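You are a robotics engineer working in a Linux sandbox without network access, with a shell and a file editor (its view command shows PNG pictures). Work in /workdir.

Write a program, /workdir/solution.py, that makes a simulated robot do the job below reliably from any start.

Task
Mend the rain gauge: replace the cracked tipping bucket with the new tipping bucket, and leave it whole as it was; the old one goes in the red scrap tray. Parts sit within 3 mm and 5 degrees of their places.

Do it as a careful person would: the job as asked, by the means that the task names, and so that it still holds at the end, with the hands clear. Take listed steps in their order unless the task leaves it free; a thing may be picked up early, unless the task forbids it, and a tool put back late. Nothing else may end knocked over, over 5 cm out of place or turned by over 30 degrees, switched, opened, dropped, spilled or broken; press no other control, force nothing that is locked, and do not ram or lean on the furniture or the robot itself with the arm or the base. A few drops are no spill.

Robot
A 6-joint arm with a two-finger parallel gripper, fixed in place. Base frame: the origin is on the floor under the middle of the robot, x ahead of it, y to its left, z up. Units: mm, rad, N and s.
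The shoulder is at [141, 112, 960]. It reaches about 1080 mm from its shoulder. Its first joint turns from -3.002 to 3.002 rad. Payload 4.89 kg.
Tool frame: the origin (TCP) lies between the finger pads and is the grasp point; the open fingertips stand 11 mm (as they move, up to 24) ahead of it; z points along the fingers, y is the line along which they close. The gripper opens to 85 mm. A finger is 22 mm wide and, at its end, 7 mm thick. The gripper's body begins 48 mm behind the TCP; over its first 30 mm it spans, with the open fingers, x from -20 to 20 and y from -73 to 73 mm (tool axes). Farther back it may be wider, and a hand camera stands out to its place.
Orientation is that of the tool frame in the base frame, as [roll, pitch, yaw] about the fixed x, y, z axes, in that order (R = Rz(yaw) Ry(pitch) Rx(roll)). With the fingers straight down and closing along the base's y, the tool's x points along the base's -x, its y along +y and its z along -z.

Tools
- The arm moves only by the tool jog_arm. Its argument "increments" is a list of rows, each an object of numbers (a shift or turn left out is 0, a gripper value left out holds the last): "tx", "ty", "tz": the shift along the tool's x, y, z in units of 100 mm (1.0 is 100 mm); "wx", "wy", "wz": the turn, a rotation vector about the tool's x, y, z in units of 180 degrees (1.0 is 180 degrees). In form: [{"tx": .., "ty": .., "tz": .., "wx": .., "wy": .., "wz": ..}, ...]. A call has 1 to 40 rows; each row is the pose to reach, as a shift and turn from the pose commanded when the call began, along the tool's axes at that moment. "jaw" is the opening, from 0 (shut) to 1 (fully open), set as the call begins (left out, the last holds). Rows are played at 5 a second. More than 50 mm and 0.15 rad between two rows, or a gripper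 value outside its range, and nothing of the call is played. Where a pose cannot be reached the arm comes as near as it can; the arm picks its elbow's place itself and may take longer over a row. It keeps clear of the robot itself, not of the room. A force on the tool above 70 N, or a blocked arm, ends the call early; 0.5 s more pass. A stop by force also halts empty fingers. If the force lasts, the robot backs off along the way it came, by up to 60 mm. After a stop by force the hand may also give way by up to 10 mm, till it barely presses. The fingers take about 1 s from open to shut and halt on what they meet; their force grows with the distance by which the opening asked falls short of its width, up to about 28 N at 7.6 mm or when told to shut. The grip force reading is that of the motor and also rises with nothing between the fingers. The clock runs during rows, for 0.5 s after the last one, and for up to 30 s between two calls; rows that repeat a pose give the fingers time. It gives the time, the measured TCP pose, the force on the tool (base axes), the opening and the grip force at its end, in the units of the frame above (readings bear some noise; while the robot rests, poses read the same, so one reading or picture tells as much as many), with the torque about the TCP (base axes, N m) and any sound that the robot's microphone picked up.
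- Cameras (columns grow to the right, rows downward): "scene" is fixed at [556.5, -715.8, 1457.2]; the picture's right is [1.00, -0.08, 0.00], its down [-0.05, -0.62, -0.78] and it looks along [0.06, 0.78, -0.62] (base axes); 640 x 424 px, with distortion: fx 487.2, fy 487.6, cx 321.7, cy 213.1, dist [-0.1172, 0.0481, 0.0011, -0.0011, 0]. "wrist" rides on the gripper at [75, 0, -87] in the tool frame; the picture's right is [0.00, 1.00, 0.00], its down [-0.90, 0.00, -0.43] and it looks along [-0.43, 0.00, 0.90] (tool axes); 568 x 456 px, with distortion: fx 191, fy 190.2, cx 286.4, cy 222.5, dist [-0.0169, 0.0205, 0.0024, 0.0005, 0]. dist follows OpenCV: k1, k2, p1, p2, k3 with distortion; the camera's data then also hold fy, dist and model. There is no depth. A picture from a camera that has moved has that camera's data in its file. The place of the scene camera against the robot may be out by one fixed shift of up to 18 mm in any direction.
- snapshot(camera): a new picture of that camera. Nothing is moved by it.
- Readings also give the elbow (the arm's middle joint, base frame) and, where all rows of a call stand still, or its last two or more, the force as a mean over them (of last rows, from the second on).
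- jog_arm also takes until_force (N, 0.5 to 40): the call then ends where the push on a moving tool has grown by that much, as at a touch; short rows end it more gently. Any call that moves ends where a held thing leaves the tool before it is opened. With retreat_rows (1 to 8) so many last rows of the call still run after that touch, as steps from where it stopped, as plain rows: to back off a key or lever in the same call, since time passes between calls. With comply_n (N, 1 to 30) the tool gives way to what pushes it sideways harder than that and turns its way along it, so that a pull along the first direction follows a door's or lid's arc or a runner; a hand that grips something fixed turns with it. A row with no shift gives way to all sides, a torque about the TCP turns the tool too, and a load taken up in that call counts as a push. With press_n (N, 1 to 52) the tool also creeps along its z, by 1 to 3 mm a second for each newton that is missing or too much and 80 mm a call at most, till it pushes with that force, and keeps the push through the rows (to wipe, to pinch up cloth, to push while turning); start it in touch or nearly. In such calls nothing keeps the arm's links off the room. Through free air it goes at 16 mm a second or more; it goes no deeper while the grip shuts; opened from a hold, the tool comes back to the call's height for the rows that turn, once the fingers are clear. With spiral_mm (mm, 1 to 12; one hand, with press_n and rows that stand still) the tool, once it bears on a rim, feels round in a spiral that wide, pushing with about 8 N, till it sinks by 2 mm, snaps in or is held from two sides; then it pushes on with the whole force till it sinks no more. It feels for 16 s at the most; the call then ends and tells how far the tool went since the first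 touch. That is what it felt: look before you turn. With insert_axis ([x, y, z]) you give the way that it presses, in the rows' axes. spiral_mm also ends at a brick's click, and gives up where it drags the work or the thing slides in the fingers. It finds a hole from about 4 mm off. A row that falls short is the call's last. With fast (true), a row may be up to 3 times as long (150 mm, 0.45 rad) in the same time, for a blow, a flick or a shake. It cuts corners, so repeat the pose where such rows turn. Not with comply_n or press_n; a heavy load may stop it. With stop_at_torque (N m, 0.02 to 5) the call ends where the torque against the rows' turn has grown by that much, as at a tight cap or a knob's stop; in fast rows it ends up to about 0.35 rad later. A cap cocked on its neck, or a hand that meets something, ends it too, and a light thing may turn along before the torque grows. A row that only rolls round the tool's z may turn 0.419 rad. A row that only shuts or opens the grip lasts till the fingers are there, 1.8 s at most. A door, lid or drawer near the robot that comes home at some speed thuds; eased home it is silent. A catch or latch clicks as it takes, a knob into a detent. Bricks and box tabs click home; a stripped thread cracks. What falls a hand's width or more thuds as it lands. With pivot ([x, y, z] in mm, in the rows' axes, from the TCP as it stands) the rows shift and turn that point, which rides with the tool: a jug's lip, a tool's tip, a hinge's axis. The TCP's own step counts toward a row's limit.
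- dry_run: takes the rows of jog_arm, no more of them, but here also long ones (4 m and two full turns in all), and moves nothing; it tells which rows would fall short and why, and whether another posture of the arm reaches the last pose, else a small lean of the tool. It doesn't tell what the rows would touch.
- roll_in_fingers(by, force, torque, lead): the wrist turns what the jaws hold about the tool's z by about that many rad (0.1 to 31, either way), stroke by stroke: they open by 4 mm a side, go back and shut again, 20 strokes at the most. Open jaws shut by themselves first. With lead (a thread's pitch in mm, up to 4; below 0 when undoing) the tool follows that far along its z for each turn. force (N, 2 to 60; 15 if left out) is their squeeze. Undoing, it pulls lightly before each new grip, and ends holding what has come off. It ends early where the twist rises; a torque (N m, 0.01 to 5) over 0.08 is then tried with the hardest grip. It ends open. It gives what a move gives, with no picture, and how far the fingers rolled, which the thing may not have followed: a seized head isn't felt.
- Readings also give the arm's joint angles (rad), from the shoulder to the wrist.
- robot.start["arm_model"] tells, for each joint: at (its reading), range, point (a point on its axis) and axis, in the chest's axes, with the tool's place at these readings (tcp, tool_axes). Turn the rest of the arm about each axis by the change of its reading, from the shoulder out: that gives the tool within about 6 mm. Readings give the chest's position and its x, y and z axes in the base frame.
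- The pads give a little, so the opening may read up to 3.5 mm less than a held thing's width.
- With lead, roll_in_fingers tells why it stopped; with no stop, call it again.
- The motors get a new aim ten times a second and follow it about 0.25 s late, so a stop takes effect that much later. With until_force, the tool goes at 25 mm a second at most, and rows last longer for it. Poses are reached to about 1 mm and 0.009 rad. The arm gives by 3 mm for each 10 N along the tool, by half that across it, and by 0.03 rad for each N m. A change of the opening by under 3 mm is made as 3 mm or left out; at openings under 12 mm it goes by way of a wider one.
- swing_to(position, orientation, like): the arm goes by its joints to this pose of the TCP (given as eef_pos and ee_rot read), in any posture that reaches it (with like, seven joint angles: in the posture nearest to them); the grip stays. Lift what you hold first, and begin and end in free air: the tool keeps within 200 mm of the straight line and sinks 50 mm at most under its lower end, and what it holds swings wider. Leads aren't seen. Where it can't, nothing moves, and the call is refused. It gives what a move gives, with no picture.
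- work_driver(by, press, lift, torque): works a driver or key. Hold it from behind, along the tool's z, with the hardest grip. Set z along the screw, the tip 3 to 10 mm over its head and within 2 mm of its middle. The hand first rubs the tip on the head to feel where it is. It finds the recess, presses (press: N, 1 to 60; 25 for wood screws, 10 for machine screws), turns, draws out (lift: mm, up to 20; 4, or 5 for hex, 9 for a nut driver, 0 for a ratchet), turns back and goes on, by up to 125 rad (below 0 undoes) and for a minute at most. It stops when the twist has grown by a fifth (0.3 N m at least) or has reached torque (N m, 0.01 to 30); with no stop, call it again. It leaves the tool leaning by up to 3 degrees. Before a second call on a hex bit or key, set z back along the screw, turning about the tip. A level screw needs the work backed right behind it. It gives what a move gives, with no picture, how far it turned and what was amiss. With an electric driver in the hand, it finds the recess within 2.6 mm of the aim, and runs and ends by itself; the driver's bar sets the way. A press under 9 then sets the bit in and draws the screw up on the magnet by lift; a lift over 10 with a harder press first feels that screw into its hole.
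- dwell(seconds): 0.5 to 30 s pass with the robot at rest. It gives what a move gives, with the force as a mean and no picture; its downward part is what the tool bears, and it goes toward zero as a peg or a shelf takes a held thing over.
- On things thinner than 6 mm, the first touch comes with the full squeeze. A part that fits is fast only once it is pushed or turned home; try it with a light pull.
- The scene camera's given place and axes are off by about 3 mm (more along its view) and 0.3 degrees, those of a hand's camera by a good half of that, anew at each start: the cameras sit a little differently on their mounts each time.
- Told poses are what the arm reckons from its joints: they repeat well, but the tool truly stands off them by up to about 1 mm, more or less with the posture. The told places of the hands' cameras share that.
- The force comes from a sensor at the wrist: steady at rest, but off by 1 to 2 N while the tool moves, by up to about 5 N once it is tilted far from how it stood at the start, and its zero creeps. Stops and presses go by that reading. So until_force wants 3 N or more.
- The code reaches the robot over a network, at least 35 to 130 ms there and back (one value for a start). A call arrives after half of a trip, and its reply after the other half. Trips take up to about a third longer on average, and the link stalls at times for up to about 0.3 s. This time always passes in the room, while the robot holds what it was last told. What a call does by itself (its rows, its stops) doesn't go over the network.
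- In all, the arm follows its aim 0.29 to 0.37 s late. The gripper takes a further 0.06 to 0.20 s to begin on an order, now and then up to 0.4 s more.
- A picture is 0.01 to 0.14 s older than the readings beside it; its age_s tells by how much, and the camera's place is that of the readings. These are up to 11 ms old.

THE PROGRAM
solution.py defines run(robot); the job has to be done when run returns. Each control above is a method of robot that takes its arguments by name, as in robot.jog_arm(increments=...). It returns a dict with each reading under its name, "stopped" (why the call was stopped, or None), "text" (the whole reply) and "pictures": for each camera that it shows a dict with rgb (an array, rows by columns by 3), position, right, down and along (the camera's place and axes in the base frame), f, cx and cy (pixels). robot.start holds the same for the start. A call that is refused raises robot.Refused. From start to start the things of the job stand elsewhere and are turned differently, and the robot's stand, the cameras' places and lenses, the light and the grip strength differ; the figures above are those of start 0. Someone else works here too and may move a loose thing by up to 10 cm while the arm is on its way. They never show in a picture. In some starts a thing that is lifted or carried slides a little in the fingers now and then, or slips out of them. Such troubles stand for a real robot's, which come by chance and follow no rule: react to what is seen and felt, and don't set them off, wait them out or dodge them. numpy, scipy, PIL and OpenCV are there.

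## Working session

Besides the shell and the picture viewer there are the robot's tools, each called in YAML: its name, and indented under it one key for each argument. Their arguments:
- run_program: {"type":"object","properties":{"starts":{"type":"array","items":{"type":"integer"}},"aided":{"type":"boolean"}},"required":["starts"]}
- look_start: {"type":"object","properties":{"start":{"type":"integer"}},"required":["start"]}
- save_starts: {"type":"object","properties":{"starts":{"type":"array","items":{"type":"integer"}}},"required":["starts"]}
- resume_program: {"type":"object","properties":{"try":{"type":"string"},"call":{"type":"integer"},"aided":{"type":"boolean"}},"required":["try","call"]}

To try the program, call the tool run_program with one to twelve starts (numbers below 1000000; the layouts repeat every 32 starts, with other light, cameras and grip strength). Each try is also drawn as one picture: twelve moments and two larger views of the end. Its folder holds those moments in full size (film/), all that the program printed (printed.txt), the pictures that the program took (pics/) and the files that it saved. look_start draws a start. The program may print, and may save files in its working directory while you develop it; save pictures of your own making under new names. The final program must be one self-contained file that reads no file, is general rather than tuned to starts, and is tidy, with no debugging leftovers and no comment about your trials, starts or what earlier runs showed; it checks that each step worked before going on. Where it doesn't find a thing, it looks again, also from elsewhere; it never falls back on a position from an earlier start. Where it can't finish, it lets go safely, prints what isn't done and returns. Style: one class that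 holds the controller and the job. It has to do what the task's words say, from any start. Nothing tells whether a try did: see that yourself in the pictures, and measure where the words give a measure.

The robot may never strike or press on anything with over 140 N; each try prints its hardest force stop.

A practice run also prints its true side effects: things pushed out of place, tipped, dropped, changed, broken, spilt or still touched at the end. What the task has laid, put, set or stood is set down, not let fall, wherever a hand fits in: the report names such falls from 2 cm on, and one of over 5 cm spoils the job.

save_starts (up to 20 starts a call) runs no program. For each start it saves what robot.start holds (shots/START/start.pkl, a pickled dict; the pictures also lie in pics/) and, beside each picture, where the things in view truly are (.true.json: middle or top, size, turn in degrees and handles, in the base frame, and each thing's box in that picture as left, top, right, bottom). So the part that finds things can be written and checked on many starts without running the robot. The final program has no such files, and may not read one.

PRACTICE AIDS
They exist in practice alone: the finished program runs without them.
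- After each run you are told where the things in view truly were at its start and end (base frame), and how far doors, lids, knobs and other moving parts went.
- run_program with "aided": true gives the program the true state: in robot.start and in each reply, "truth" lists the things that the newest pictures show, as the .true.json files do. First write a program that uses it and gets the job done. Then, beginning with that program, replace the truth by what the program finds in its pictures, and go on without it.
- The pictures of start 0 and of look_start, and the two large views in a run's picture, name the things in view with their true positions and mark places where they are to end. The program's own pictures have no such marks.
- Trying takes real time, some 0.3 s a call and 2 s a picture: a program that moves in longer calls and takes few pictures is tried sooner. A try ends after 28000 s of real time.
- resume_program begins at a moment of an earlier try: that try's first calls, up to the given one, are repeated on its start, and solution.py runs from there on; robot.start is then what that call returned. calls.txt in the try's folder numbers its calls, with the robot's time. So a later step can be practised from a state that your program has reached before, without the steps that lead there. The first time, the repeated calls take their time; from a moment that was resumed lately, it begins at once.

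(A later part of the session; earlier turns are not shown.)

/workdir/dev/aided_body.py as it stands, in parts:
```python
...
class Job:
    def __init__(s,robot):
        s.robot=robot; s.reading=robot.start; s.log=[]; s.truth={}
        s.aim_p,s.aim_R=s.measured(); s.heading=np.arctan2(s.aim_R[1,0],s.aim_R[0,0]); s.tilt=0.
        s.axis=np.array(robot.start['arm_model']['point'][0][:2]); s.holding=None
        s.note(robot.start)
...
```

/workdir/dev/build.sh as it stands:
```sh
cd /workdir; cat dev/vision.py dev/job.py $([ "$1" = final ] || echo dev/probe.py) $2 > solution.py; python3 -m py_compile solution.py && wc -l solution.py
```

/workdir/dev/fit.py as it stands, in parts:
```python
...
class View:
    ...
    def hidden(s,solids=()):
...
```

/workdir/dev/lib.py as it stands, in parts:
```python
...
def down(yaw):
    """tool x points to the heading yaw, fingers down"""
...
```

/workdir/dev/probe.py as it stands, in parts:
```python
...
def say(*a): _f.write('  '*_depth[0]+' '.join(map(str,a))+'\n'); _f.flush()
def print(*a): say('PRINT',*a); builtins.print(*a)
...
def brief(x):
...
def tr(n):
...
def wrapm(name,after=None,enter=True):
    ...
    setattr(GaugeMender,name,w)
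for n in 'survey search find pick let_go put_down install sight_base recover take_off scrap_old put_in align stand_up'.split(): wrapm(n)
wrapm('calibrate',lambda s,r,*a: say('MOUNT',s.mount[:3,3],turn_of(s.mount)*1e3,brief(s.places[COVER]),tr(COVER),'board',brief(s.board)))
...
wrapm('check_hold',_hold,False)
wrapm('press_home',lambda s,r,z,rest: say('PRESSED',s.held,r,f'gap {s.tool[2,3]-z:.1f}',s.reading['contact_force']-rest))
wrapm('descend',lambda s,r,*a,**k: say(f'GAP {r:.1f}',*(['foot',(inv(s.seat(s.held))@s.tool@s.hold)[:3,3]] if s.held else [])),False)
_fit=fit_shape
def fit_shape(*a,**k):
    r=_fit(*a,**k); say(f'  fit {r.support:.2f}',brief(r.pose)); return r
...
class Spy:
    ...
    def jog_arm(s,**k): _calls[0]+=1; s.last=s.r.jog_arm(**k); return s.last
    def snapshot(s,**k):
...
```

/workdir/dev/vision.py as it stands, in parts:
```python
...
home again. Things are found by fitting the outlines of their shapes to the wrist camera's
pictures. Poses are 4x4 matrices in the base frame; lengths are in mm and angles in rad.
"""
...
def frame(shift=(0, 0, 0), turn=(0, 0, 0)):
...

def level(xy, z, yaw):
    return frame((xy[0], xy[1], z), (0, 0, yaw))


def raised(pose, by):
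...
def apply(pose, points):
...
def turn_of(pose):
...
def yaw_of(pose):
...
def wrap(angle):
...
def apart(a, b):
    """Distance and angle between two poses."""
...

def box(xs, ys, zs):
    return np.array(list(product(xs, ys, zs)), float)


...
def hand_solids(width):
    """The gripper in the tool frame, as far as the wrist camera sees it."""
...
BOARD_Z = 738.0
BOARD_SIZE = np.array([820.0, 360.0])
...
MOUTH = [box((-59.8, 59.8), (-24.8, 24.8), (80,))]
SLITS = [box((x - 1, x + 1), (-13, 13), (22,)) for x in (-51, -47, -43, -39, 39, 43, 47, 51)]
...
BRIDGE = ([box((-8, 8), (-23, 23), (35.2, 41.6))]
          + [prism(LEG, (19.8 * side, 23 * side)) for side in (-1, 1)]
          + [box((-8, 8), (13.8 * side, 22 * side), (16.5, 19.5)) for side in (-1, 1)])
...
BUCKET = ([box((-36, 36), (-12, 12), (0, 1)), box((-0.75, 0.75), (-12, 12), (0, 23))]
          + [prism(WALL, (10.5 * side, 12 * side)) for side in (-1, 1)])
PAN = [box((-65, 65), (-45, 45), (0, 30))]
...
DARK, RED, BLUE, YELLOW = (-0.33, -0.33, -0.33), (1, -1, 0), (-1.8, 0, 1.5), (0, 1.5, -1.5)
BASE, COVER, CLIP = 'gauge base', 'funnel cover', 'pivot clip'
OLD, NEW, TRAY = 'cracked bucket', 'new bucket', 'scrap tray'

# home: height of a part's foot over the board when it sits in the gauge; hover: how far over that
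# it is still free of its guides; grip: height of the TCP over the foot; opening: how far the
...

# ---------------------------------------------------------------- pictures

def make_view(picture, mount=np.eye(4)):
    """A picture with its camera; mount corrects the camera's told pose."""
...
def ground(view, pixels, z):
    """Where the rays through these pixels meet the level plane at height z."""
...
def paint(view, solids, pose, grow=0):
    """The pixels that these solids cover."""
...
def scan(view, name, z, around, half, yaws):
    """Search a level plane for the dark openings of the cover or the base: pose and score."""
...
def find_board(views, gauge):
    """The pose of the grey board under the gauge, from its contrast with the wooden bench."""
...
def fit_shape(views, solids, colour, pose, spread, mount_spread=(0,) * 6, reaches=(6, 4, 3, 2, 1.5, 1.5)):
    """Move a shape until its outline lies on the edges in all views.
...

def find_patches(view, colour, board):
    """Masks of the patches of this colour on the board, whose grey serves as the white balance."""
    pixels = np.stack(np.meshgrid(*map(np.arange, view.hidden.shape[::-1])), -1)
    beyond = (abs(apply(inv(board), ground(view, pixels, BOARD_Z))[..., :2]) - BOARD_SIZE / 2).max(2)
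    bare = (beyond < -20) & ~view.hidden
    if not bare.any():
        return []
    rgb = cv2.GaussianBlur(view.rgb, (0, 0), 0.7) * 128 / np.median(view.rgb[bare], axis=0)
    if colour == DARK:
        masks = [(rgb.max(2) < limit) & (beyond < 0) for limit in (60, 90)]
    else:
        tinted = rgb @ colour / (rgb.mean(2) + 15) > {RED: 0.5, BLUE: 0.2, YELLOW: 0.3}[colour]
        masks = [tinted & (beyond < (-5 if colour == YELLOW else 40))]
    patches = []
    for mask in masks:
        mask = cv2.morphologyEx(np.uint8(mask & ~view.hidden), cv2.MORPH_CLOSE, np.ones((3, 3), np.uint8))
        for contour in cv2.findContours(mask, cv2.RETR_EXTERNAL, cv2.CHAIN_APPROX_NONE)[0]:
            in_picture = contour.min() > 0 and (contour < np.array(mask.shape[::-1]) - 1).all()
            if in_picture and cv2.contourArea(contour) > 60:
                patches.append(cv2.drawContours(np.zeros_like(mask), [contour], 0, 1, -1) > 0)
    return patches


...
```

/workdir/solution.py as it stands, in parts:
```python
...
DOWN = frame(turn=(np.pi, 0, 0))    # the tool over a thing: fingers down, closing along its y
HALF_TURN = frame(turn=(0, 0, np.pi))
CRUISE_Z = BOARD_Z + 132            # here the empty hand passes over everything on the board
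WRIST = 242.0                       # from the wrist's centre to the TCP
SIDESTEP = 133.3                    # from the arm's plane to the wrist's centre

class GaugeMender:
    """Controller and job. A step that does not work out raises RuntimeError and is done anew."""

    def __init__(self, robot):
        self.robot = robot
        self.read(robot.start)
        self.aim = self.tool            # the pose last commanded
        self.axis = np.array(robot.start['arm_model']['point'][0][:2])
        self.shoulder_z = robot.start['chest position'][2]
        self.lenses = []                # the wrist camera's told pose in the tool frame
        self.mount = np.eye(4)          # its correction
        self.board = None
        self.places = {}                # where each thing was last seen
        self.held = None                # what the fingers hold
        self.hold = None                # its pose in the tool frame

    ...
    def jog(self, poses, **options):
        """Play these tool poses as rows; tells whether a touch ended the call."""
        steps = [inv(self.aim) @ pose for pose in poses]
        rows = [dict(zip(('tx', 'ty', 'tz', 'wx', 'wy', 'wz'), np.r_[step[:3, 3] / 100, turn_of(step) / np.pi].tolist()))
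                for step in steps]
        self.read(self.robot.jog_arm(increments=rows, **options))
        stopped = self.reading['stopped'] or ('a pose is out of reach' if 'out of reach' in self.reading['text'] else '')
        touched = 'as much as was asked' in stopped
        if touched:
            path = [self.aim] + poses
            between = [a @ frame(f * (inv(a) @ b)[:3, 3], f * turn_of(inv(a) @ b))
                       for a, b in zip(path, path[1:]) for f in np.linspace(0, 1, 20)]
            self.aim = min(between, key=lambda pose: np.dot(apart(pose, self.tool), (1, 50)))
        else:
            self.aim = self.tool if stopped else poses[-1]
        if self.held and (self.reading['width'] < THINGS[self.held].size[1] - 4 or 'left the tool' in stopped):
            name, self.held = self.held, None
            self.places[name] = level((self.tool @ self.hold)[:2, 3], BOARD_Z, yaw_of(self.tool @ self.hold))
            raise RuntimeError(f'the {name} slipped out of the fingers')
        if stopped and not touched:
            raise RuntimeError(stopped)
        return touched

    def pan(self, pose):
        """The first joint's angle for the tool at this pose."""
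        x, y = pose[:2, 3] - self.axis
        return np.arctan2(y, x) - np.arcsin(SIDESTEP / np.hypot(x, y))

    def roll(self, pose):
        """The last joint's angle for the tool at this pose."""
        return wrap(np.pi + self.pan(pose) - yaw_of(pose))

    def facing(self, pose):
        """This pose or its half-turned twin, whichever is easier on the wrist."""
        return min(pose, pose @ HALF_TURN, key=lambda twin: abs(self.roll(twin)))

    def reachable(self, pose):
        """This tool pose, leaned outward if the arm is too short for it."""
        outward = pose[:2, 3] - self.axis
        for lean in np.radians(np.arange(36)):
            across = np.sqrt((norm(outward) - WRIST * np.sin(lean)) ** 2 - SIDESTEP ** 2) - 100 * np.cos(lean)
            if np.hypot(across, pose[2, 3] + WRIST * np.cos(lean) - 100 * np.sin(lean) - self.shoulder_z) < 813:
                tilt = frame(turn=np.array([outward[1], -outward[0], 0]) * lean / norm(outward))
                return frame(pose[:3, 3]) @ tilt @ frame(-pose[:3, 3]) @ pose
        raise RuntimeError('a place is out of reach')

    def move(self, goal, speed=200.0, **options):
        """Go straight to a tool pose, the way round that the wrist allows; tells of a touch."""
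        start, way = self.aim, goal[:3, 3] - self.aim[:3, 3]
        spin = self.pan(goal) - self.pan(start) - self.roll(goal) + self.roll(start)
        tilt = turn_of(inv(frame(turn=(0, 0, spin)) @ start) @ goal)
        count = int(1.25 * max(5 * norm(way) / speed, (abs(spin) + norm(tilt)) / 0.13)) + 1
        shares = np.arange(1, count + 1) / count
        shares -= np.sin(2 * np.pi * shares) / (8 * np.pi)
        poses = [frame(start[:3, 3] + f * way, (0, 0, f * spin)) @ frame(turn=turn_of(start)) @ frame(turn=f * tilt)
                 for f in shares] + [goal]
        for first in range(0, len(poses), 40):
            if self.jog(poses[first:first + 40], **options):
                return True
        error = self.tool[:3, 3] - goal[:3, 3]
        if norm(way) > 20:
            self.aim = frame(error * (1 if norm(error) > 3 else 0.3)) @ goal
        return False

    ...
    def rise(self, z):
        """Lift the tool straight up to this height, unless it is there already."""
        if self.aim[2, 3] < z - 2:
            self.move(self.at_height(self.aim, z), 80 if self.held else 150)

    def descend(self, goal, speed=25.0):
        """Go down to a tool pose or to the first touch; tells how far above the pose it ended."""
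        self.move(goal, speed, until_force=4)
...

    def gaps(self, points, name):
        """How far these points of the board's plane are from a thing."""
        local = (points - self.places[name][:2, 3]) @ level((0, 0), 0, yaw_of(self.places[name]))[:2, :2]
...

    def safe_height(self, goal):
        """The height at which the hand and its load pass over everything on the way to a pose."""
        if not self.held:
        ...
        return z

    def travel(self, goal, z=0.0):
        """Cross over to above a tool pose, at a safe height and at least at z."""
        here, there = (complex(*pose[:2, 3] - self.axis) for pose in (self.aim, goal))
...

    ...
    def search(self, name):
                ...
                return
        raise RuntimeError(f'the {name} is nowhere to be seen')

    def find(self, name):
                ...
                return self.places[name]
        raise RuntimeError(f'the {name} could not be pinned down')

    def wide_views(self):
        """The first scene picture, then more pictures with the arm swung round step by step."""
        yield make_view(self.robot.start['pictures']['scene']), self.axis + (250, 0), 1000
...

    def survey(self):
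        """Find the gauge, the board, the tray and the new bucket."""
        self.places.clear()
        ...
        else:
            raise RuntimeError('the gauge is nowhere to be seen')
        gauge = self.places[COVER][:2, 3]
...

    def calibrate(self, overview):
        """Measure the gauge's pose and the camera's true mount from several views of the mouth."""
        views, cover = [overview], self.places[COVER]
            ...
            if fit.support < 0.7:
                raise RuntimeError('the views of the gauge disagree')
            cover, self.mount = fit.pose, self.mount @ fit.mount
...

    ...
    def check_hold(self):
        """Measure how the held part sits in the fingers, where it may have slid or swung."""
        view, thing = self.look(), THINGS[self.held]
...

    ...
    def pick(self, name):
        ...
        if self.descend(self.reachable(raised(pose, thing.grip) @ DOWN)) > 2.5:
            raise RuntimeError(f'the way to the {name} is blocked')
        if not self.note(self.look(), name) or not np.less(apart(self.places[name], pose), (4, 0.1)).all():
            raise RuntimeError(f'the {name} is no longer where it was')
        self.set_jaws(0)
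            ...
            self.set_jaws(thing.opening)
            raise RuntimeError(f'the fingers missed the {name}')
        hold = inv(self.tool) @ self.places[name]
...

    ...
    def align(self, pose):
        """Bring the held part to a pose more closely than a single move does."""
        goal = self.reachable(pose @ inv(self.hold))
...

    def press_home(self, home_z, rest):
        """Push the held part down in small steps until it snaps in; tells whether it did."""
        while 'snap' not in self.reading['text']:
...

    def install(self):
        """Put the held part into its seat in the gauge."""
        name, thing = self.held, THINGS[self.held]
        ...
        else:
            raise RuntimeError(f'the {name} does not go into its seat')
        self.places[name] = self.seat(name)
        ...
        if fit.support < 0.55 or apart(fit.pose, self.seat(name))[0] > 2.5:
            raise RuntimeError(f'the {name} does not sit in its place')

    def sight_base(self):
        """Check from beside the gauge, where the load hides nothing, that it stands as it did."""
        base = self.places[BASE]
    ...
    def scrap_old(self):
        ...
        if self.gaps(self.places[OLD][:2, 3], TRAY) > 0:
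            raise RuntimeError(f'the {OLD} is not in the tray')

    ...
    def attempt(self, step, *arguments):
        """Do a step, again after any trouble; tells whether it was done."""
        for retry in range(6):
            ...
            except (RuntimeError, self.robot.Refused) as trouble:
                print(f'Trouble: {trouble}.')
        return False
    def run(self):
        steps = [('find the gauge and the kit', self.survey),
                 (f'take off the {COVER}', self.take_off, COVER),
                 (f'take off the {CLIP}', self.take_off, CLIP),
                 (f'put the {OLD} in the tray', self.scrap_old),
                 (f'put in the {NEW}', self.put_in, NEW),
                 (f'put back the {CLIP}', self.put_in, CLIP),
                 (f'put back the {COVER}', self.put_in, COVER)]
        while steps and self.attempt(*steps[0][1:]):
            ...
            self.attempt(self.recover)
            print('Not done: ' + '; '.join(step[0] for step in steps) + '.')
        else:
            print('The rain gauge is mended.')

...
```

View /tmp/m.png

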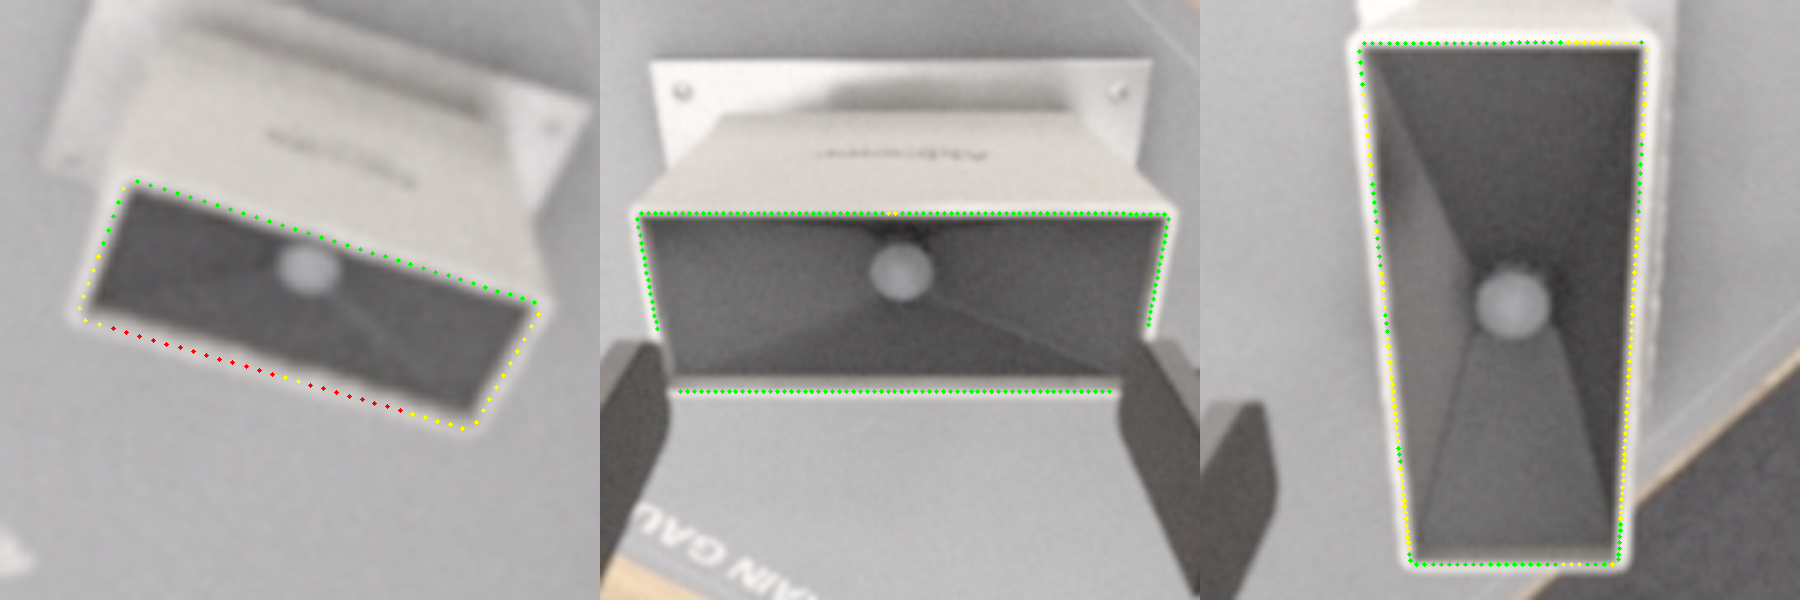

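```bash
cd /workdir && cp dev/job.py dev/job_v1.py && cp dev/vision.py dev/vision_v1.py && python3 - <<'E'
p='dev/vision.py'; s=open(p).read()
s=s.replace('''def box(xs, ys, zs):''','''def twin_near(pose, other):
    """A pose or its half-turned twin, whichever is turned more like the other pose."""
    return min(pose, pose @ HALF_TURN, key=lambda twin: apart(twin, other)[1])


def alike(pose, other, distance, angle):
    """Whether two poses agree, give or take a half turn."""
    return np.less(apart(twin_near(pose, other), other), (distance, angle)).all()


def box(xs, ys, zs):''')
s=s.replace('''def level(xy, z, yaw):''','''HALF_TURN = frame(turn=(0, 0, np.pi))


def level(xy, z, yaw):''')
a=s.index("# home: height of"); b=s.index("# ---------------------------------------------------------------- pictures")
s=s[:a]+'''# proof: the share of the outline that a picture must confirm; home: height of a part's foot over
# the board when it sits in the gauge; hover: how far over that it is still free of its guides;
# grip: height of the TCP over the foot; hub: height of the point at which a slanting grip aims.
THINGS = {
    BASE: SimpleNamespace(shape=SLITS, colour=DARK, proof=0.55, size=(170, 90, 38)),
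    TRAY: SimpleNamespace(shape=PAN, colour=RED, size=(130, 90, 30)),
    COVER: SimpleNamespace(shape=MOUTH, colour=DARK, proof=0.55, size=(124, 54, 80),
                           home=16.4, hover=12, grip=58, hub=48),
    CLIP: SimpleNamespace(shape=BRIDGE, colour=BLUE, proof=0.6, size=(16, 46, 42),
                          home=22, hover=20, grip=32, hub=20),
    OLD: SimpleNamespace(shape=BUCKET, colour=YELLOW, proof=0.6, size=(72, 24, 23),
                         home=30, hover=14, grip=35.5, hub=8),
    NEW: SimpleNamespace(shape=BUCKET, colour=DARK, proof=0.45, size=(72, 24, 23),
                         home=30, hover=14, grip=35.5, hub=8),
}


def bulk(name):
    """The corners of a convex solid that holds a thing."""
    x, y, z = THINGS[name].size
    if name in (COVER, BASE):
        return box((-x / 2, x / 2), (-y / 2, y / 2), (0, z))
    return np.concatenate(THINGS[name].shape)


'''+s[b:]
a=s.index("def find_patches(")
s=s[:a]+'''def find_patches(view, name, board):
    """Masks of a thing's colour on the board, whose grey serves as the white balance."""
    colour = THINGS[name].colour
    pixels = np.stack(np.meshgrid(*map(np.arange, view.hidden.shape[::-1])), -1)
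    at_foot, at_top = ((abs(apply(inv(board), ground(view, pixels, z))[..., :2]) - BOARD_SIZE / 2).max(2)
                       for z in (BOARD_Z, BOARD_Z + 90))
    bare, beyond = (at_foot < -20) & ~view.hidden, at_top if name == COVER else at_foot
    if not bare.any():
        return []
    rgb = cv2.GaussianBlur(view.rgb, (0, 0), 0.7) * 128 / np.median(view.rgb[bare], axis=0)
    if colour == DARK:
        masks = [(rgb.max(2) < limit) & (beyond < 0) for limit in (60, 90)]
    else:
        tinted = rgb @ colour / (rgb.mean(2) + 15) > {RED: 0.5, BLUE: 0.2, YELLOW: 0.3}[colour]
        masks = [tinted & (beyond < (-5 if colour == YELLOW else 40))]
    patches = []
    for mask in masks:
        mask = cv2.morphologyEx(np.uint8(mask & ~view.hidden), cv2.MORPH_CLOSE, np.ones((3, 3), np.uint8))
        for contour in cv2.findContours(mask, cv2.RETR_EXTERNAL, cv2.CHAIN_APPROX_NONE)[0]:
            in_picture = contour.min() > 0 and (contour < np.array(mask.shape[::-1]) - 1).all()
            if in_picture and cv2.contourArea(contour) > 60:
                patches.append(cv2.drawContours(np.zeros_like(mask), [contour], 0, 1, -1) > 0)
    return patches


def centroid(mask):
    moments = cv2.moments(mask.view(np.uint8))
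    return np.array([moments['m10'], moments['m01']]) / max(moments['m00'], 1)


def triangulate(views, pixels):
    """The point nearest to the rays through one pixel of each view."""
    rays = [ground(view, pixel, BOARD_Z) - view.camera[:3, 3] for view, pixel in zip(views, pixels)]
    across = [np.eye(3) - np.outer(ray, ray) / (ray @ ray) for ray in rays]
    return np.linalg.solve(sum(across), sum(a @ view.camera[:3, 3] for a, view in zip(across, views)))


def crop(view, patch):
    """The part of a view and of a patch's mask that surrounds the patch."""
    left, top, width, height = cv2.boundingRect(patch.view(np.uint8))
    corner = np.maximum((left - 30, top - 30), 0)
    window = np.s_[corner[1]:top + height + 30, corner[0]:left + width + 30]
    part = SimpleNamespace(**vars(view))
    part.rgb, part.hidden, part.centre = view.rgb[window], view.hidden[window], view.centre - corner
    return part, patch[window].copy()


def match_patches(views, patches, solids, turns, z=None):
    """Lay a shape on one patch in each view, in each of these turns: a list of (overlap, pose).

    A single view needs the height z at which the shape stands.
    """
    def middle(masks):
        pixels = [centroid(mask) for mask in masks]
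        return triangulate(views, pixels) if z is None else ground(views[0], pixels[0], z + centre[2])

    views, patches = zip(*map(crop, views, patches))
    centre = np.concatenate(solids).mean(0)
    target = middle(patches)
    matches = []
    for turn in turns:
        pose = frame(target, turn) @ frame(-centre)
        shown = [paint(view, solids, pose) & ~view.hidden for view in views]
        if all(0.3 < mask.sum() / patch.sum() < 4 for mask, patch in zip(shown, patches)):
            pose = frame(target - middle(shown)) @ pose
            overlaps = []
            for view, patch in zip(views, patches):
                whole = paint(view, solids, pose)
                overlaps.append((whole & patch).sum() / max((whole & ~view.hidden | patch).sum(), 0.7 * whole.sum()))
            matches.append((np.mean(overlaps), pose))
    return sorted(matches, key=lambda match: -match[0])


def fit_freely(views, name, board, point):
    """The pose of a part that lies anyhow near this point, from several views, or None."""
    thing, pairs = THINGS[name], []
    for view in views:
        expected = paint(view, thing.shape, frame(point - np.concatenate(thing.shape).mean(0)))
        patches = [patch for patch in find_patches(view, name, board) if 0.3 < patch.sum() / expected.sum() < 3
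                   and norm(centroid(patch) - centroid(expected)) < 50]
        if patches:
            pairs.append((view, max(patches, key=lambda patch: (patch & expected).sum() / (patch | expected).sum())))
    if len(pairs) < 2:
        return None
    views, patches = zip(*pairs)
    tilts = range(0, 61 if name == COVER else 181, 15)
    angles = [turn for turn in product(range(0, 360, 15), tilts, range(0, 180, 30)) if turn[1] % 180 or not turn[2]]
    guesses = []
    for overlap, pose in match_patches(views, patches, thing.shape,
                                       Rotation.from_euler('ZYZ', angles, degrees=True).as_rotvec()):
        if overlap > 0.4 and len(guesses) < 12 and not any(alike(pose, other, 99, 0.4) for other in guesses):
            guesses.append(pose)
    centre = np.concatenate(thing.shape).mean(0)
    fits = [fit_shape(views, [solid - centre for solid in thing.shape], thing.colour, guess @ frame(centre),
                      (4, 4, 4, 0.2, 0.2, 0.2), reaches=(8, 6, 4, 3, 2, 1.5, 1.5)) for guess in guesses]
    best = max(fits, key=lambda fit: fit.support, default=None)
    return best.pose @ frame(-centre) if best and best.support > thing.proof - 0.1 else None
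'''
open(p,'w').write(s)
E
cat > dev/job.py <<'E'


# ---------------------------------------------------------------- the robot at work

DOWN = frame(turn=(np.pi, 0, 0))    # the tool over a thing: fingers down, closing along its y
CRUISE_Z = BOARD_Z + 132            # here the empty hand passes over the whole gauge
WRIST = 242.0                       # from the wrist's centre to the TCP
SIDESTEP = 133.3                    # from the arm's plane to the wrist's centre
KNUCKLE = 100.0                     # from the forearm's end to the wrist's centre
ARM = 813.0                         # from the shoulder to the forearm's end, nearly stretched


class GaugeMender:
    """Controller and job. A step that does not work out raises RuntimeError and is done anew."""

    def __init__(self, robot):
        self.robot = robot
        self.read(robot.start)
        self.aim = self.tool            # the pose last commanded
        self.axis = np.array(robot.start['arm_model']['point'][0][:2])
        self.shoulder_z = robot.start['chest position'][2]
        self.lenses = []                # the wrist camera's told pose in the tool frame
        self.mount = np.eye(4)          # its correction
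        self.board = None
        self.places = {}                # where each thing was last seen
        self.blocked = []               # where something unseen was in the way
        self.part = None                # the part being worked on
        self.held = None                # the part that the fingers hold
        self.hold = None                # its pose in the tool frame
        self.span = 0.0                 # its width between the fingers

    # ------------------------------------------------------------ moving

    def read(self, reply):
        self.reading = reply
        self.tool = frame(reply['eef_pos'], Rotation.from_euler('xyz', reply['ee_rot']).as_rotvec())

    def jog(self, poses, **options):
        """Play these tool poses as rows; tells whether a touch ended the call."""
        steps = [inv(self.aim) @ pose for pose in poses]
        rows = [np.r_[step[:3, 3] / 100, turn_of(step) / np.pi].tolist() for step in steps]
        rows = [dict(zip(('tx', 'ty', 'tz', 'wx', 'wy', 'wz'), row)) for row in rows]
        self.read(self.robot.jog_arm(increments=rows, **options))
        stopped = self.reading['stopped'] or 'a pose is out of reach' * ('out of reach' in self.reading['text'])
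        touched = 'as much as was asked' in stopped
        if touched:
            path = [self.aim] + poses
            between = [a @ frame(f * (inv(a) @ b)[:3, 3], f * turn_of(inv(a) @ b))
                       for a, b in zip(path, path[1:]) for f in np.linspace(0, 1, 20)]
            self.aim = min(between, key=lambda pose: np.dot(apart(pose, self.tool), (1, 50)))
        else:
            self.aim = self.tool if stopped else poses[-1]
        if self.held and (self.reading['width'] < self.span - 4 or 'left the tool' in stopped):
            raise RuntimeError(f'the {self.forget_load(BOARD_Z)} slipped out of the fingers')
        if stopped and not touched:
            raise RuntimeError(stopped)
        return touched

    def forget_load(self, z):
        """Take the held part as standing under the hand at this height; gives its name."""
        name, self.held, pose = self.held, None, self.tool @ self.hold
        self.places[name] = level(apply(pose, (0, 0, THINGS[name].hub)), z, yaw_of(pose))
        return name

    def pan(self, pose):
        """The first joint's angle for the tool at this pose."""
        x, y = pose[:2, 3] - self.axis
        return np.arctan2(y, x) - np.arcsin(SIDESTEP / np.hypot(x, y))

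    def roll(self, pose):
        """The last joint's angle for the tool at this pose."""
        return wrap(np.pi + self.pan(pose) - yaw_of(pose))

    def facing(self, pose):
        """This pose or its half-turned twin, whichever is easier on the wrist."""
        return min(pose, pose @ HALF_TURN, key=lambda twin: abs(self.roll(twin)))

    def reachable(self, pose):
        """This tool pose, leaned outward if the arm is too short for it."""
        outward = (pose[:2, 3] - self.axis) / norm(pose[:2, 3] - self.axis)
        for extra in np.radians(np.arange(36)):
            leaned = frame(turn=(outward[1] * extra, -outward[0] * extra, 0)) @ pose
            leaned[:3, 3] = pose[:3, 3]
            wrist, lean = apply(leaned, (0, 0, -WRIST)), np.arctan2(leaned[:2, 2] @ outward, -leaned[2, 2])
            across = np.sqrt(max(norm(wrist[:2] - self.axis) ** 2 - SIDESTEP ** 2, 0)) - KNUCKLE * np.cos(lean)
            if np.hypot(across, wrist[2] - KNUCKLE * np.sin(lean) - self.shoulder_z) < ARM:
                return leaned
        raise RuntimeError('a place is out of reach')

    def move(self, goal, speed=200.0, **options):
        """Go straight to a tool pose, the way round that the wrist allows; tells of a touch."""
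        start, way = self.aim, goal[:3, 3] - self.aim[:3, 3]
        spin = self.pan(goal) - self.pan(start) - self.roll(goal) + self.roll(start)
        tilt = turn_of(inv(frame(turn=(0, 0, spin)) @ start) @ goal)
        count = int(1.25 * max(5 * norm(way) / speed, (abs(spin) + norm(tilt)) / 0.13)) + 1
        shares = np.arange(1, count + 1) / count
        shares -= np.sin(2 * np.pi * shares) / (8 * np.pi)
        poses = [frame(start[:3, 3] + f * way, (0, 0, f * spin)) @ frame(turn=turn_of(start)) @ frame(turn=f * tilt)
                 for f in shares] + [goal]
        for first in range(0, len(poses), 40):
            if self.jog(poses[first:first + 40], **options):
                return True
        error = self.tool[:3, 3] - goal[:3, 3]
        if norm(way) > 20:
            self.aim = frame(error * (1 if norm(error) > 3 else 0.3)) @ goal
        return False

    def set_jaws(self, opening):
        self.jog([self.aim] * 2, jaw=min(opening / 85, 1))

    def at_height(self, pose, z):
        return raised(pose, z - pose[2, 3])

    def rise(self, z):
        """Lift the tool straight up to this height, unless it is there already."""
        if self.aim[2, 3] < z - 2:
            self.move(self.at_height(self.aim, z), 80 if self.held else 150)

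    def descend(self, goal, speed=25.0):
        """Go down to a tool pose or to the first touch; tells how far above the pose it ended."""
        self.move(goal, speed, until_force=4)
        return self.tool[2, 3] - goal[2, 3]

    def gaps(self, points, name):
        """How far these points of the board's plane are from a thing."""
        local = (points - self.places[name][:2, 3]) @ level((0, 0), 0, yaw_of(self.places[name]))[:2, :2]
        return norm(np.maximum(abs(local) - np.array(THINGS[name].size[:2]) / 2, 0), axis=-1)

    def safe_height(self, goal):
        """The height at which the hand and its load pass over everything on the way to a pose."""
        tops = {name: apply(pose, bulk(name))[:, 2].max() for name, pose in self.places.items() if name != self.held}
        if not self.held:
            return max(CRUISE_Z, max(tops.values(), default=0) + 35)
        hang = max(pose[2, 3] - apply(pose @ self.hold, bulk(self.held))[:, 2].min()
                   for pose in (self.aim, self.reachable(goal)))
        radius = np.hypot(*THINGS[self.held].size[:2]) / 2
        z = BOARD_Z + 35 + hang
        for name, top in tops.items():
            gap = self.gaps(np.linspace(self.aim[:2, 3], goal[:2, 3], 30), name).min()
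            if gap < 140:
                z = max(z, top + 10 + (hang if gap < radius + 40 else 0))
        return z

    def travel(self, goal, z=0.0):
        """Cross over to above a tool pose, at a safe height and at least at z."""
        here, there = (complex(*pose[:2, 3] - self.axis) for pose in (self.aim, goal))
        if abs(np.angle(there) - np.angle(here)) > 1.2:
            # A straight way would cut in too close to the robot.
            halfway = np.exp((np.log(here) + np.log(there)) / 2)
            self.travel(frame((*self.axis + (halfway.real, halfway.imag) - self.aim[:2, 3], 0)) @ self.aim, z)
        z = max(z, self.safe_height(goal))
        self.rise(z)
        if self.held:
            z = max(z, self.aim[2, 3])
        self.move(self.reachable(self.at_height(goal, z)), 90 if self.held else 200)

    # ------------------------------------------------------------ seeing

    def look(self, name=None):
        """A wrist picture; the hand, its load and whatever may hide the named thing are masked."""
        view = make_view(self.robot.snapshot(camera='wrist')['pictures']['wrist'], self.mount)
        self.lenses.append(inv(self.tool) @ view.told)
        lens = np.mean(self.lenses, 0)
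        view.tool = view.told @ inv(frame(lens[:3, 3], turn_of(lens)))
        view.hidden = paint(view, hand_solids(self.reading['width']), view.tool, 3)
        if self.held not in (None, name):
            view.hidden |= paint(view, [bulk(self.held)], view.tool @ self.hold, 3)
        for other, solids in ((COVER, [bulk(COVER)]), (CLIP, BRIDGE), (BASE, SLITS)):
            if name not in (None, COVER, other, self.held) and other in self.places and other != self.held:
                view.hidden |= paint(view, solids, self.places[other], 2)
        return view

    def spot(self, view, name):
        """The pose of a thing that stands upright in a picture, or None."""
        thing, last = THINGS[name], self.places.get(name)
        if name in (COVER, BASE):
            yaws = yaw_of(last) + np.radians(np.arange(-45, 46, 3))
            guesses = [scan(view, name, last[2, 3], last[:2, 3], 130, yaws)[0]]
        else:
            heights = {BOARD_Z, BOARD_Z if last is None else last[2, 3]}
            turns = np.outer(np.radians(np.arange(0, 180, 6)), (0, 0, 1))
            matches = [match for patch in find_patches(view, name, self.board) for z in heights
                       for match in match_patches([view], [patch], thing.shape, turns, z)[:1]]
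            guesses = [pose for overlap, pose in sorted(matches, key=lambda match: -match[0]) if overlap > 0.6]
            if name == TRAY:
                return guesses[0] if guesses else None
        reaches = (1.5, 1.5, 1) if name == BASE else (6, 4, 3, 2, 1.5, 1.5)
        fits = [fit_shape([view], thing.shape, thing.colour, guess, (3, 3, 0, 0, 0, 0.1), reaches=reaches)
                for guess in guesses[:4] + ([] if last is None else [last])]
        best = max(fits, key=lambda fit: fit.support, default=None)
        return best.pose if best and best.support > thing.proof else None

    def enter(self, name, pose):
        """Keep a thing's place; the cover and the base keep their way round too."""
        pose = twin_near(pose, self.places[name]) if name in self.places else self.facing(pose)
        self.places[name] = pose if name in (COVER, BASE) or abs(self.roll(pose)) < 2 else pose @ HALF_TURN

    def note(self, name, view=None):
        """Enter the place of a thing if a picture shows it upright; tells whether it does."""
        pose = self.spot(view or self.look(name), name)
        if pose is not None:
            self.enter(name, pose)
        return pose is not None

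    def examine(self, name, point):
        """Enter the pose of a part that lies anyhow near a point; tells whether it is there."""
        views, ahead = [], self.pan(frame(point)) + np.pi
        for turn in (-2, 0, 2):
            self.travel(level(point, 0, ahead + turn) @ DOWN, CRUISE_Z + THINGS[name].size[2] - 20)
            views.append(self.look(name))
        pose = fit_freely(views, name, self.board, point)
        if pose is None:
            return False
        if alike(pose, self.seat(name), 4, 0.2):
            pose = self.seat(name)
        elif alike(pose, level(pose[:2, 3], BOARD_Z, yaw_of(pose)), 2.5, 0.12):
            pose = level(pose[:2, 3], BOARD_Z, yaw_of(pose))
        self.enter(name, pose)
        return True

    def search(self, name):
        """Look for a thing, upright or fallen: where it last was, then all over the board."""
        thing, last = THINGS[name], self.places.get(name, self.aim)
        last = level(last[:2, 3], last[2, 3], yaw_of(last))
        stations = [self.board @ frame((along, 0, 0), (0, 0, np.pi / 2)) for along in (-260, 0, 260)]
        stations.sort(key=lambda station: apart(station, last)[0])
        stations = [station @ frame(turn=(0, 0, turn)) for turn in (0, np.pi / 2, -np.pi / 2) for station in stations]
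        tried = []
        for station in [last] + stations:
            outward = station[:2, 3] - self.axis
            station = level(self.axis + outward * min(1, 850 / norm(outward)), 0, yaw_of(station))
            self.travel(self.facing(station) @ DOWN, CRUISE_Z + 80)
            if not self.held:
                self.set_jaws(85)
            view, centre = self.look(name), np.concatenate(thing.shape).mean(0)
            if self.note(name, view):
                if name != TRAY:
                    self.examine(name, apply(self.places[name], centre))
                return
            points = [(ground(view, centroid(patch), BOARD_Z + centre[2] + 5), patch.sum())
                      for patch in ([] if name == TRAY else find_patches(view, name, self.board))]
            for point, area in sorted(points, key=lambda pair: norm(pair[0] - last[:3, 3])):
                fresh = all(norm(point - other) > 20 for other in tried)
                if fresh and 0.3 < area / max(paint(view, thing.shape, frame(point - centre)).sum(), 1) < 3:
                    tried.append(point)
                    if self.examine(name, point):
                        return
        raise RuntimeError(f'the {name} is nowhere to be seen')

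    def stands(self, name):
        """Whether a thing was last seen upright on the board or in its seat."""
        pose = self.places[name]
        return pose[2, 2] > 0.99999

    def find(self, name):
        """Bring the hand over a thing and measure its pose; a fallen part is stood up first."""
        for _ in range(5):
            self.stand_up(name)
            guess = self.places[name]
            self.travel(guess @ DOWN)
            if not self.note(name):
                self.search(name)
            elif alike(self.places[name], guess, 12, 0.2):
                return self.places[name]
        raise RuntimeError(f'the {name} could not be pinned down')

    def wide_views(self):
        """The first scene picture, then more pictures with the arm swung round step by step."""
        yield make_view(self.robot.start['pictures']['scene']), self.axis + (250, 0), 1000
        for azimuth in np.linspace(1.5, -1.5, 5) * np.copysign(1, self.aim[1, 3]):
            outward = np.array([np.cos(azimuth), np.sin(azimuth)])
            self.travel(level(self.axis + 520 * outward, 0, azimuth + np.pi / 2) @ DOWN, CRUISE_Z + 180)
            yield self.look(), self.axis + 700 * outward, 400
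            yield make_view(self.robot.snapshot(camera='scene')['pictures']['scene']), self.axis + (250, 0), 1000

    def survey(self):
        """Find the gauge, the board, the tray and the new bucket."""
        self.places.clear()
        z = BOARD_Z + THINGS[COVER].home
        for wide, around, half in self.wide_views():
            guess, score = scan(wide, COVER, z, around, half, np.radians(np.arange(0, 180, 4)))
            outward = guess[:2, 3] - self.axis
            if score < 0.5 or not 400 < norm(outward) < 1000:
                continue
            self.places[COVER] = self.facing(guess)
            station = level(guess[:2, 3] - 170 * outward / norm(outward), 0, np.arctan2(*outward[::-1]) + np.pi)
            self.travel(station @ DOWN, CRUISE_Z + 150)
            overview = self.look()
            if self.note(COVER, overview):
                break
        else:
            raise RuntimeError('the gauge is nowhere to be seen')
        gauge = self.places[COVER][:2, 3]
        wide.camera = frame((*(gauge - guess[:2, 3]), 0)) @ wide.camera
        self.board = find_board([wide, overview], gauge)
        self.calibrate(overview)
        overview.hidden |= paint(overview, [bulk(COVER)], self.places[COVER], 2)
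        for name in (TRAY, NEW):
            if not self.note(name, overview):
                self.search(name)

    def calibrate(self, overview):
        """Measure the gauge's pose and the camera's true mount from several views of the mouth."""
        views, cover = [overview], self.places[COVER]
        for turn in (np.copysign(np.pi / 2, self.roll(cover)), 0):
            self.travel(cover @ frame(turn=(0, 0, turn)) @ DOWN, CRUISE_Z + 10)
            views.append(self.look())
        for close in (False, True):
            if close:
                self.descend(self.reachable(raised(cover, THINGS[COVER].grip + 10) @ DOWN))
                views.append(self.look())
            fit = fit_shape(views, MOUTH, DARK, cover, (5, 5, 0, 0, 0, 0.05), (2.5,) * 3 + (0.003,) * 3,
                            (8, 6, 4, 3, 2, 1.5, 1.5))
            if fit.support < 0.6:
                raise RuntimeError('the views of the gauge disagree')
            cover, self.mount = fit.pose, self.mount @ fit.mount
            for view in views:
                view.camera = view.told @ self.mount
        self.places[BASE] = self.at_height(cover, BOARD_Z)
        for name in (COVER, CLIP, OLD):
            self.places[name] = self.seat(name)

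    def seat(self, name):
        return raised(self.places[BASE], THINGS[name].home)

    def sits(self, name):
        """Whether a picture from above shows a part in its seat."""
        thing, hub = THINGS[name], frame((0, 0, THINGS[name].hub))
        self.travel(self.seat(name) @ DOWN)
        fit = fit_shape([self.look(name)], [solid - hub[:3, 3] for solid in thing.shape], thing.colour,
                        self.seat(name) @ hub, (1, 1, 3, 0.02, 0.1, 0.03))
        return fit.support > thing.proof and alike(fit.pose, self.seat(name) @ hub, 3, 0.3)

    def sight_base(self):
        """Check from beside the gauge, where the load hides nothing, that it stands as it did."""
        base = self.places[BASE]
        stations = [base @ frame((0, side, 0)) for side in (-110, 110)]
        for station in sorted(stations, key=lambda station: apart(station, self.aim)[0]):
            self.travel(station @ DOWN)
            if self.note(BASE):
                if alike(self.places[BASE], base, 1.2, 0.02):
                    self.places[BASE] = base
                return

    def check_hold(self):
        """Measure how the held part sits in the fingers, where it may have slid or swung."""
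        view, thing = self.look(self.held), THINGS[self.held]
        pinch = frame((0, 0, 0.68 * thing.size[2]))
        shape = [solid - pinch[:3, 3] for solid in thing.shape]
        best = None
        for slide, swing in product((0, -4, -8, -12, 4), (0, 0.15, -0.15)):
            guess = view.tool @ self.hold @ pinch @ frame((0, 0, slide), (0, swing, 0))
            fit = fit_shape([view], shape, thing.colour, guess, (1, 0.4, 3, 0.002, 0.05, 0.004))
            if best is None or fit.support > max(best.support + 0.1, 0.8):
                best = fit
            if best.support > 0.85:
                break
        if best.support > 0.7:
            self.hold = inv(view.tool) @ best.pose @ inv(pinch)

    # ------------------------------------------------------------ handling

    def grip(self, name, width):
        """Shut the fingers on a part of this width and draw it up."""
        opening = self.reading['width']
        self.set_jaws(0)
        if abs(self.reading['width'] - width) > 3.5:
            self.set_jaws(opening)
            raise RuntimeError(f'the fingers missed the {name}')
        self.held, self.hold, self.span = name, inv(self.tool) @ self.places[name], self.reading['width']
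        self.move(raised(self.aim, 14), 20)

    def pick(self, name):
        """Take a part from wherever it is."""
        self.part = name
        thing, pose = THINGS[name], self.find(name)
        if pose[2, 3] == self.seat(name)[2, 3] and not alike(pose, self.seat(name), 8, 0.2):
            self.enter(BASE, self.at_height(pose, BOARD_Z))
        self.set_jaws(thing.size[1] + 20)
        if self.descend(self.reachable(raised(pose, thing.grip) @ DOWN)) > 2.5:
            raise RuntimeError(f'the way to the {name} is blocked')
        if not self.note(name) or not alike(self.places[name], pose, 4, 0.1):
            raise RuntimeError(f'the {name} is no longer where it was')
        self.grip(name, thing.size[1])
        # The fingers have centred the part between them and squared it.
        self.hold = frame(self.hold[:3, 3] * (1, 0, 1), turn_of(self.hold @ DOWN) * (0, 1, 0)) @ DOWN
        self.check_hold()

    def let_go(self, z):
        """Leave the held part standing at this height and draw the hand up."""
        self.forget_load(z)
        self.set_jaws(self.span + 10)
        self.move(raised(self.aim, 40), 60)
        self.rise(CRUISE_Z)
        self.move(self.reachable(level(self.aim[:2, 3], self.aim[2, 3], yaw_of(self.aim)) @ DOWN))
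        self.set_jaws(85)

    def put_down(self, place, floor=BOARD_Z):
        """Set the held part down by touch, turned like this pose, on a floor of this height."""
        goal = self.reachable(self.at_height(place, floor) @ inv(self.hold))
        goal = raised(goal, floor - apply(goal @ self.hold, bulk(self.held))[:, 2].min())
        self.travel(goal)
        if self.descend(raised(goal, 16)) > 2 or self.descend(raised(goal, -12), 10) > 26:
            self.blocked.append(place[:2, 3])
            raise RuntimeError(f'something is in the way of the {self.held}')
        self.let_go(floor)

    def free_place(self, name, turning=False):
        """A clear place near the hand, with room for a part and the fingers or for turning it."""
        thing = THINGS[name]
        size = (260, 80) if turning else (max(thing.size[0], 30), thing.size[1] + 20)
        room = box(np.linspace(-0.5, 0.5, 11) * size[0], np.linspace(-0.5, 0.5, 5) * size[1], [0])
        centres = apply(self.board, box(np.arange(-360, 361, 15), np.arange(-135, 136, 15), [0]))
        outward = centres[:, :2] - self.axis
        toll = norm(centres[:, :2] - self.aim[:2, 3], axis=1)
        toll += 1e4 * (abs(norm(outward, axis=1) - 640) > (170 if turning else 220))
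        for xy in self.blocked:
            toll += 1e3 * (norm(centres[:, :2] - xy, axis=1) < 80)
        choices = []
        for turn in np.radians(np.arange(-90, 90, 15)):
            yaw = yaw_of(self.aim) + turn
            points = centres[:, None] + apply(frame(turn=(0, 0, yaw)), room)
            gap = np.min([self.gaps(points[..., :2], other).min(1) for other in self.places if other != name], 0)
            margin = (BOARD_SIZE / 2 - abs(apply(inv(self.board), points)[..., :2])).min((1, 2))
            cost = toll + 30 * abs(turn) - 10 * np.minimum(gap, 40 if turning else 75)
            cost += 1e4 * (margin < (-20 if turning else 30))
            if turning:
                # A hand that tilts along the arm would bring the forearm down on the bench.
                cost += 1e4 * (abs(outward @ (np.cos(yaw), np.sin(yaw))) > 0.35 * norm(outward, axis=1))
            choices.append((cost.min(), level(centres[cost.argmin()], BOARD_Z, yaw)))
        return self.facing(min(choices, key=lambda choice: choice[0])[1])

    def stand_up(self, name):
        """Fetch a fallen part to a clear place and set it upright there, by quarter turns."""
        thing, place = THINGS[name], None
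        for _ in range(5):
            if self.stands(name):
                return
            pose = self.places[name]
            across = 1 if abs(pose[2, 1]) < 0.75 or name == COVER else 0
            hub, (x, y, z), width = apply(pose, (0, 0, thing.hub)), pose[:3, across], thing.size[across]
            axes = self.facing(level(hub, hub[2], np.arctan2(-x, y)) @ frame(turn=(np.arcsin(z), 0, 0)))
            lean = np.arctan2(pose[:3, 2] @ axes[:3, 0], pose[:3, 2] @ axes[:3, 2])
            if place is not None and alike(self.at_height(axes, BOARD_Z), place, 40, 0.35) and abs(lean) > 0.8:
                # The hand tilts away from the camera's side to grip, and towards it to set down.
                axes, lean = axes @ HALF_TURN if lean > 0 else axes, -abs(lean)
                tilt, turn, place = -np.pi / 4, min(-lean, np.pi / 2), level(hub, BOARD_Z, yaw_of(axes))
            else:
                tilt, turn, place = 0, np.pi / 2 * np.round(lean / (np.pi / 2)) - lean, None
            grasp = self.reachable(axes @ frame(turn=(0, tilt, 0))
                                   @ frame((0, 0, thing.grip - thing.hub if across else 8)) @ DOWN)
            lowest = apply(grasp, np.concatenate(hand_solids(width)))[:, 2].min()
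            grasp = grasp @ frame((0, 0, max(apply(pose, bulk(name))[:, 2].min() + 2 - lowest, 0) / grasp[2, 2]))
            self.travel(grasp)
            self.set_jaws(width + 12)
            gap = self.descend(grasp)
            if gap > 1.5:
                self.move(raised(self.aim, 2), 20)
            self.grip(name, width)
            place = self.free_place(name, turning=True) if place is None else place
            self.put_down(place @ frame(turn=(0, turn, 0)) @ inv(axes) @ pose)
            self.search(name)
        raise RuntimeError(f'the {name} cannot be stood up')

    def align(self, pose):
        """Bring the held part to a pose more closely than a single move does."""
        goal = self.reachable(pose @ inv(self.hold))
        for _ in range(5):
            self.jog([raised(goal, 5) @ frame(turn=(0.02, 0.02, 0)), goal, goal], until_force=6)
            miss = (pose - self.tool @ self.hold)[:3, 3] * (1, 1, 0)
            if norm(miss) < 0.4:
                break
            if norm(miss) > 1:
                goal = frame(miss) @ goal
            else:
                # The first joint is too coarse for so small a step, so the wrist makes it.
                x, y, _ = miss @ goal[:3, :3] / (WRIST + self.hold[2, 3])
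                goal = goal @ frame((0, 0, -WRIST), (-y, x, 0)) @ frame((0, 0, WRIST))

    def press_home(self, home_z, rest):
        """Push the held part down in small steps until it snaps in; tells whether it did."""
        while 'snap' not in self.reading['text']:
            push = self.reading['contact_force'] - rest
            gap = self.tool[2, 3] - home_z
            if push[2] > (50 if gap < 3 else 12) or gap < -10:
                return False
            self.jog([frame((*push[:2] * 0.08, -2)) @ self.aim] * 3)
        return True

    def install(self):
        """Put the held part into its seat in the gauge."""
        name, thing = self.held, THINGS[self.held]
        self.sight_base()
        self.travel(self.seat(name) @ inv(self.hold))
        for offset in ((0, 0), (0, 0), (0, 1), (0, -1), (1.5, 0), (-1.5, 0)):
            self.check_hold()
            hover = raised(self.seat(name) @ frame((*offset, 0)), thing.hover)
            if self.descend(self.reachable(hover @ inv(self.hold))) > 2:
                self.move(raised(self.aim, 10), 40)
                continue
            self.check_hold()
            self.align(hover)
            rest = np.array(self.reading['contact_force'])
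            home_z = (self.seat(name) @ inv(self.hold))[2, 3]
            gap = self.descend(self.at_height(self.aim, home_z), 10)
            done = gap < 3.5 if name == NEW else self.press_home(home_z, rest)
            self.jog([frame(self.tool[:3, 3] - self.aim[:3, 3]) @ self.aim] * 2)
            if done:
                break
            self.move(self.at_height(self.aim, home_z + thing.hover + 5), 20)
        else:
            raise RuntimeError(f'the {name} does not go into its seat')
        self.let_go(self.seat(name)[2, 3])
        if not self.sits(name):
            raise RuntimeError(f'the {name} does not sit in its place')

    def recover(self):
        """Get the hand empty and clear, and the part it was working on standing."""
        if self.held:
            self.put_down(self.free_place(self.held))
        self.rise(CRUISE_Z)
        if self.part:
            self.search(self.part)
            if self.part != OLD or not self.scrapped():
                self.stand_up(self.part)

    # ------------------------------------------------------------ the job

    def take_off(self, name):
        self.pick(name)
        self.put_down(self.free_place(name))
        self.find(name)

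    def scrapped(self):
        """Whether the cracked bucket was last seen lying inside the tray."""
        corners = apply(inv(self.places[TRAY]) @ self.places[OLD], bulk(OLD))
        return (abs(corners[:, :2]) < np.array(THINGS[TRAY].size[:2]) / 2 + 3).all() and corners[:, 2].min() < 10

    def scrap_old(self):
        if self.scrapped():
            return
        self.pick(OLD)
        self.put_down(self.find(TRAY), BOARD_Z + 4)
        if not (self.note(OLD) and self.note(TRAY) and self.scrapped()):
            raise RuntimeError(f'the {OLD} is not in the tray')

    def put_in(self, *names):
        for name in names:
            # A clip that fell on the gauge may have knocked the bucket out again.
            if name != NEW or not (alike(self.places[NEW], self.seat(NEW), 4, 0.2) and self.sits(NEW)):
                self.pick(name)
                self.install()

    def attempt(self, step, *arguments):
        """Do a step, again after any trouble; tells whether it was done."""
        for retry in range(7):
            try:
                if retry:
                    self.recover()
                step(*arguments)
                return True
            except (RuntimeError, self.robot.Refused) as trouble:
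                print(f'Trouble: {trouble}.')
        return False

    def give_up(self):
        """Set down whatever the hand holds, right where it is, and draw the hand up."""
        self.part = None
        if self.held:
            self.descend(self.at_height(self.aim, BOARD_Z))
            self.let_go(BOARD_Z)
        self.rise(CRUISE_Z)

    def run(self):
        steps = [('find the gauge and the kit', self.survey),
                 (f'take off the {COVER}', self.take_off, COVER),
                 (f'take off the {CLIP}', self.take_off, CLIP),
                 (f'put the {OLD} in the tray', self.scrap_old),
                 (f'put in the {NEW} and the {CLIP}', self.put_in, NEW, CLIP),
                 (f'put back the {COVER}', self.put_in, COVER)]
        while steps and self.attempt(*steps[0][1:]):
            steps.pop(0)
        if steps:
            self.attempt(self.give_up)
            print('Not done: ' + '; '.join(step[0] for step in steps) + '.')
        else:
            print('The rain gauge is mended.')


def run(robot):
    GaugeMender(robot).run()
E
sed -i "s/put_in align stand_up'/put_in align examine sits grip give_up'/" dev/probe.py
python3 - <<'E'
p='/workdir/dev/probe.py'; s=open(p).read()
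s=s.replace("_fit=fit_shape\n","""wrapm('examine',lambda s,r,n,p: say('EXAMINED',n,r,brief(s.places.get(n)),tr(n)),False)
wrapm('sits',lambda s,r,n: say('SITS',n,r,brief(s.seat(n)@frame((0,0,THINGS[n].hub))),tr(n)),False)
_fit=fit_shape
""")
open(p,'w').write(s)
E
sh dev/build.sh
```

```text
1085 solution.py
```

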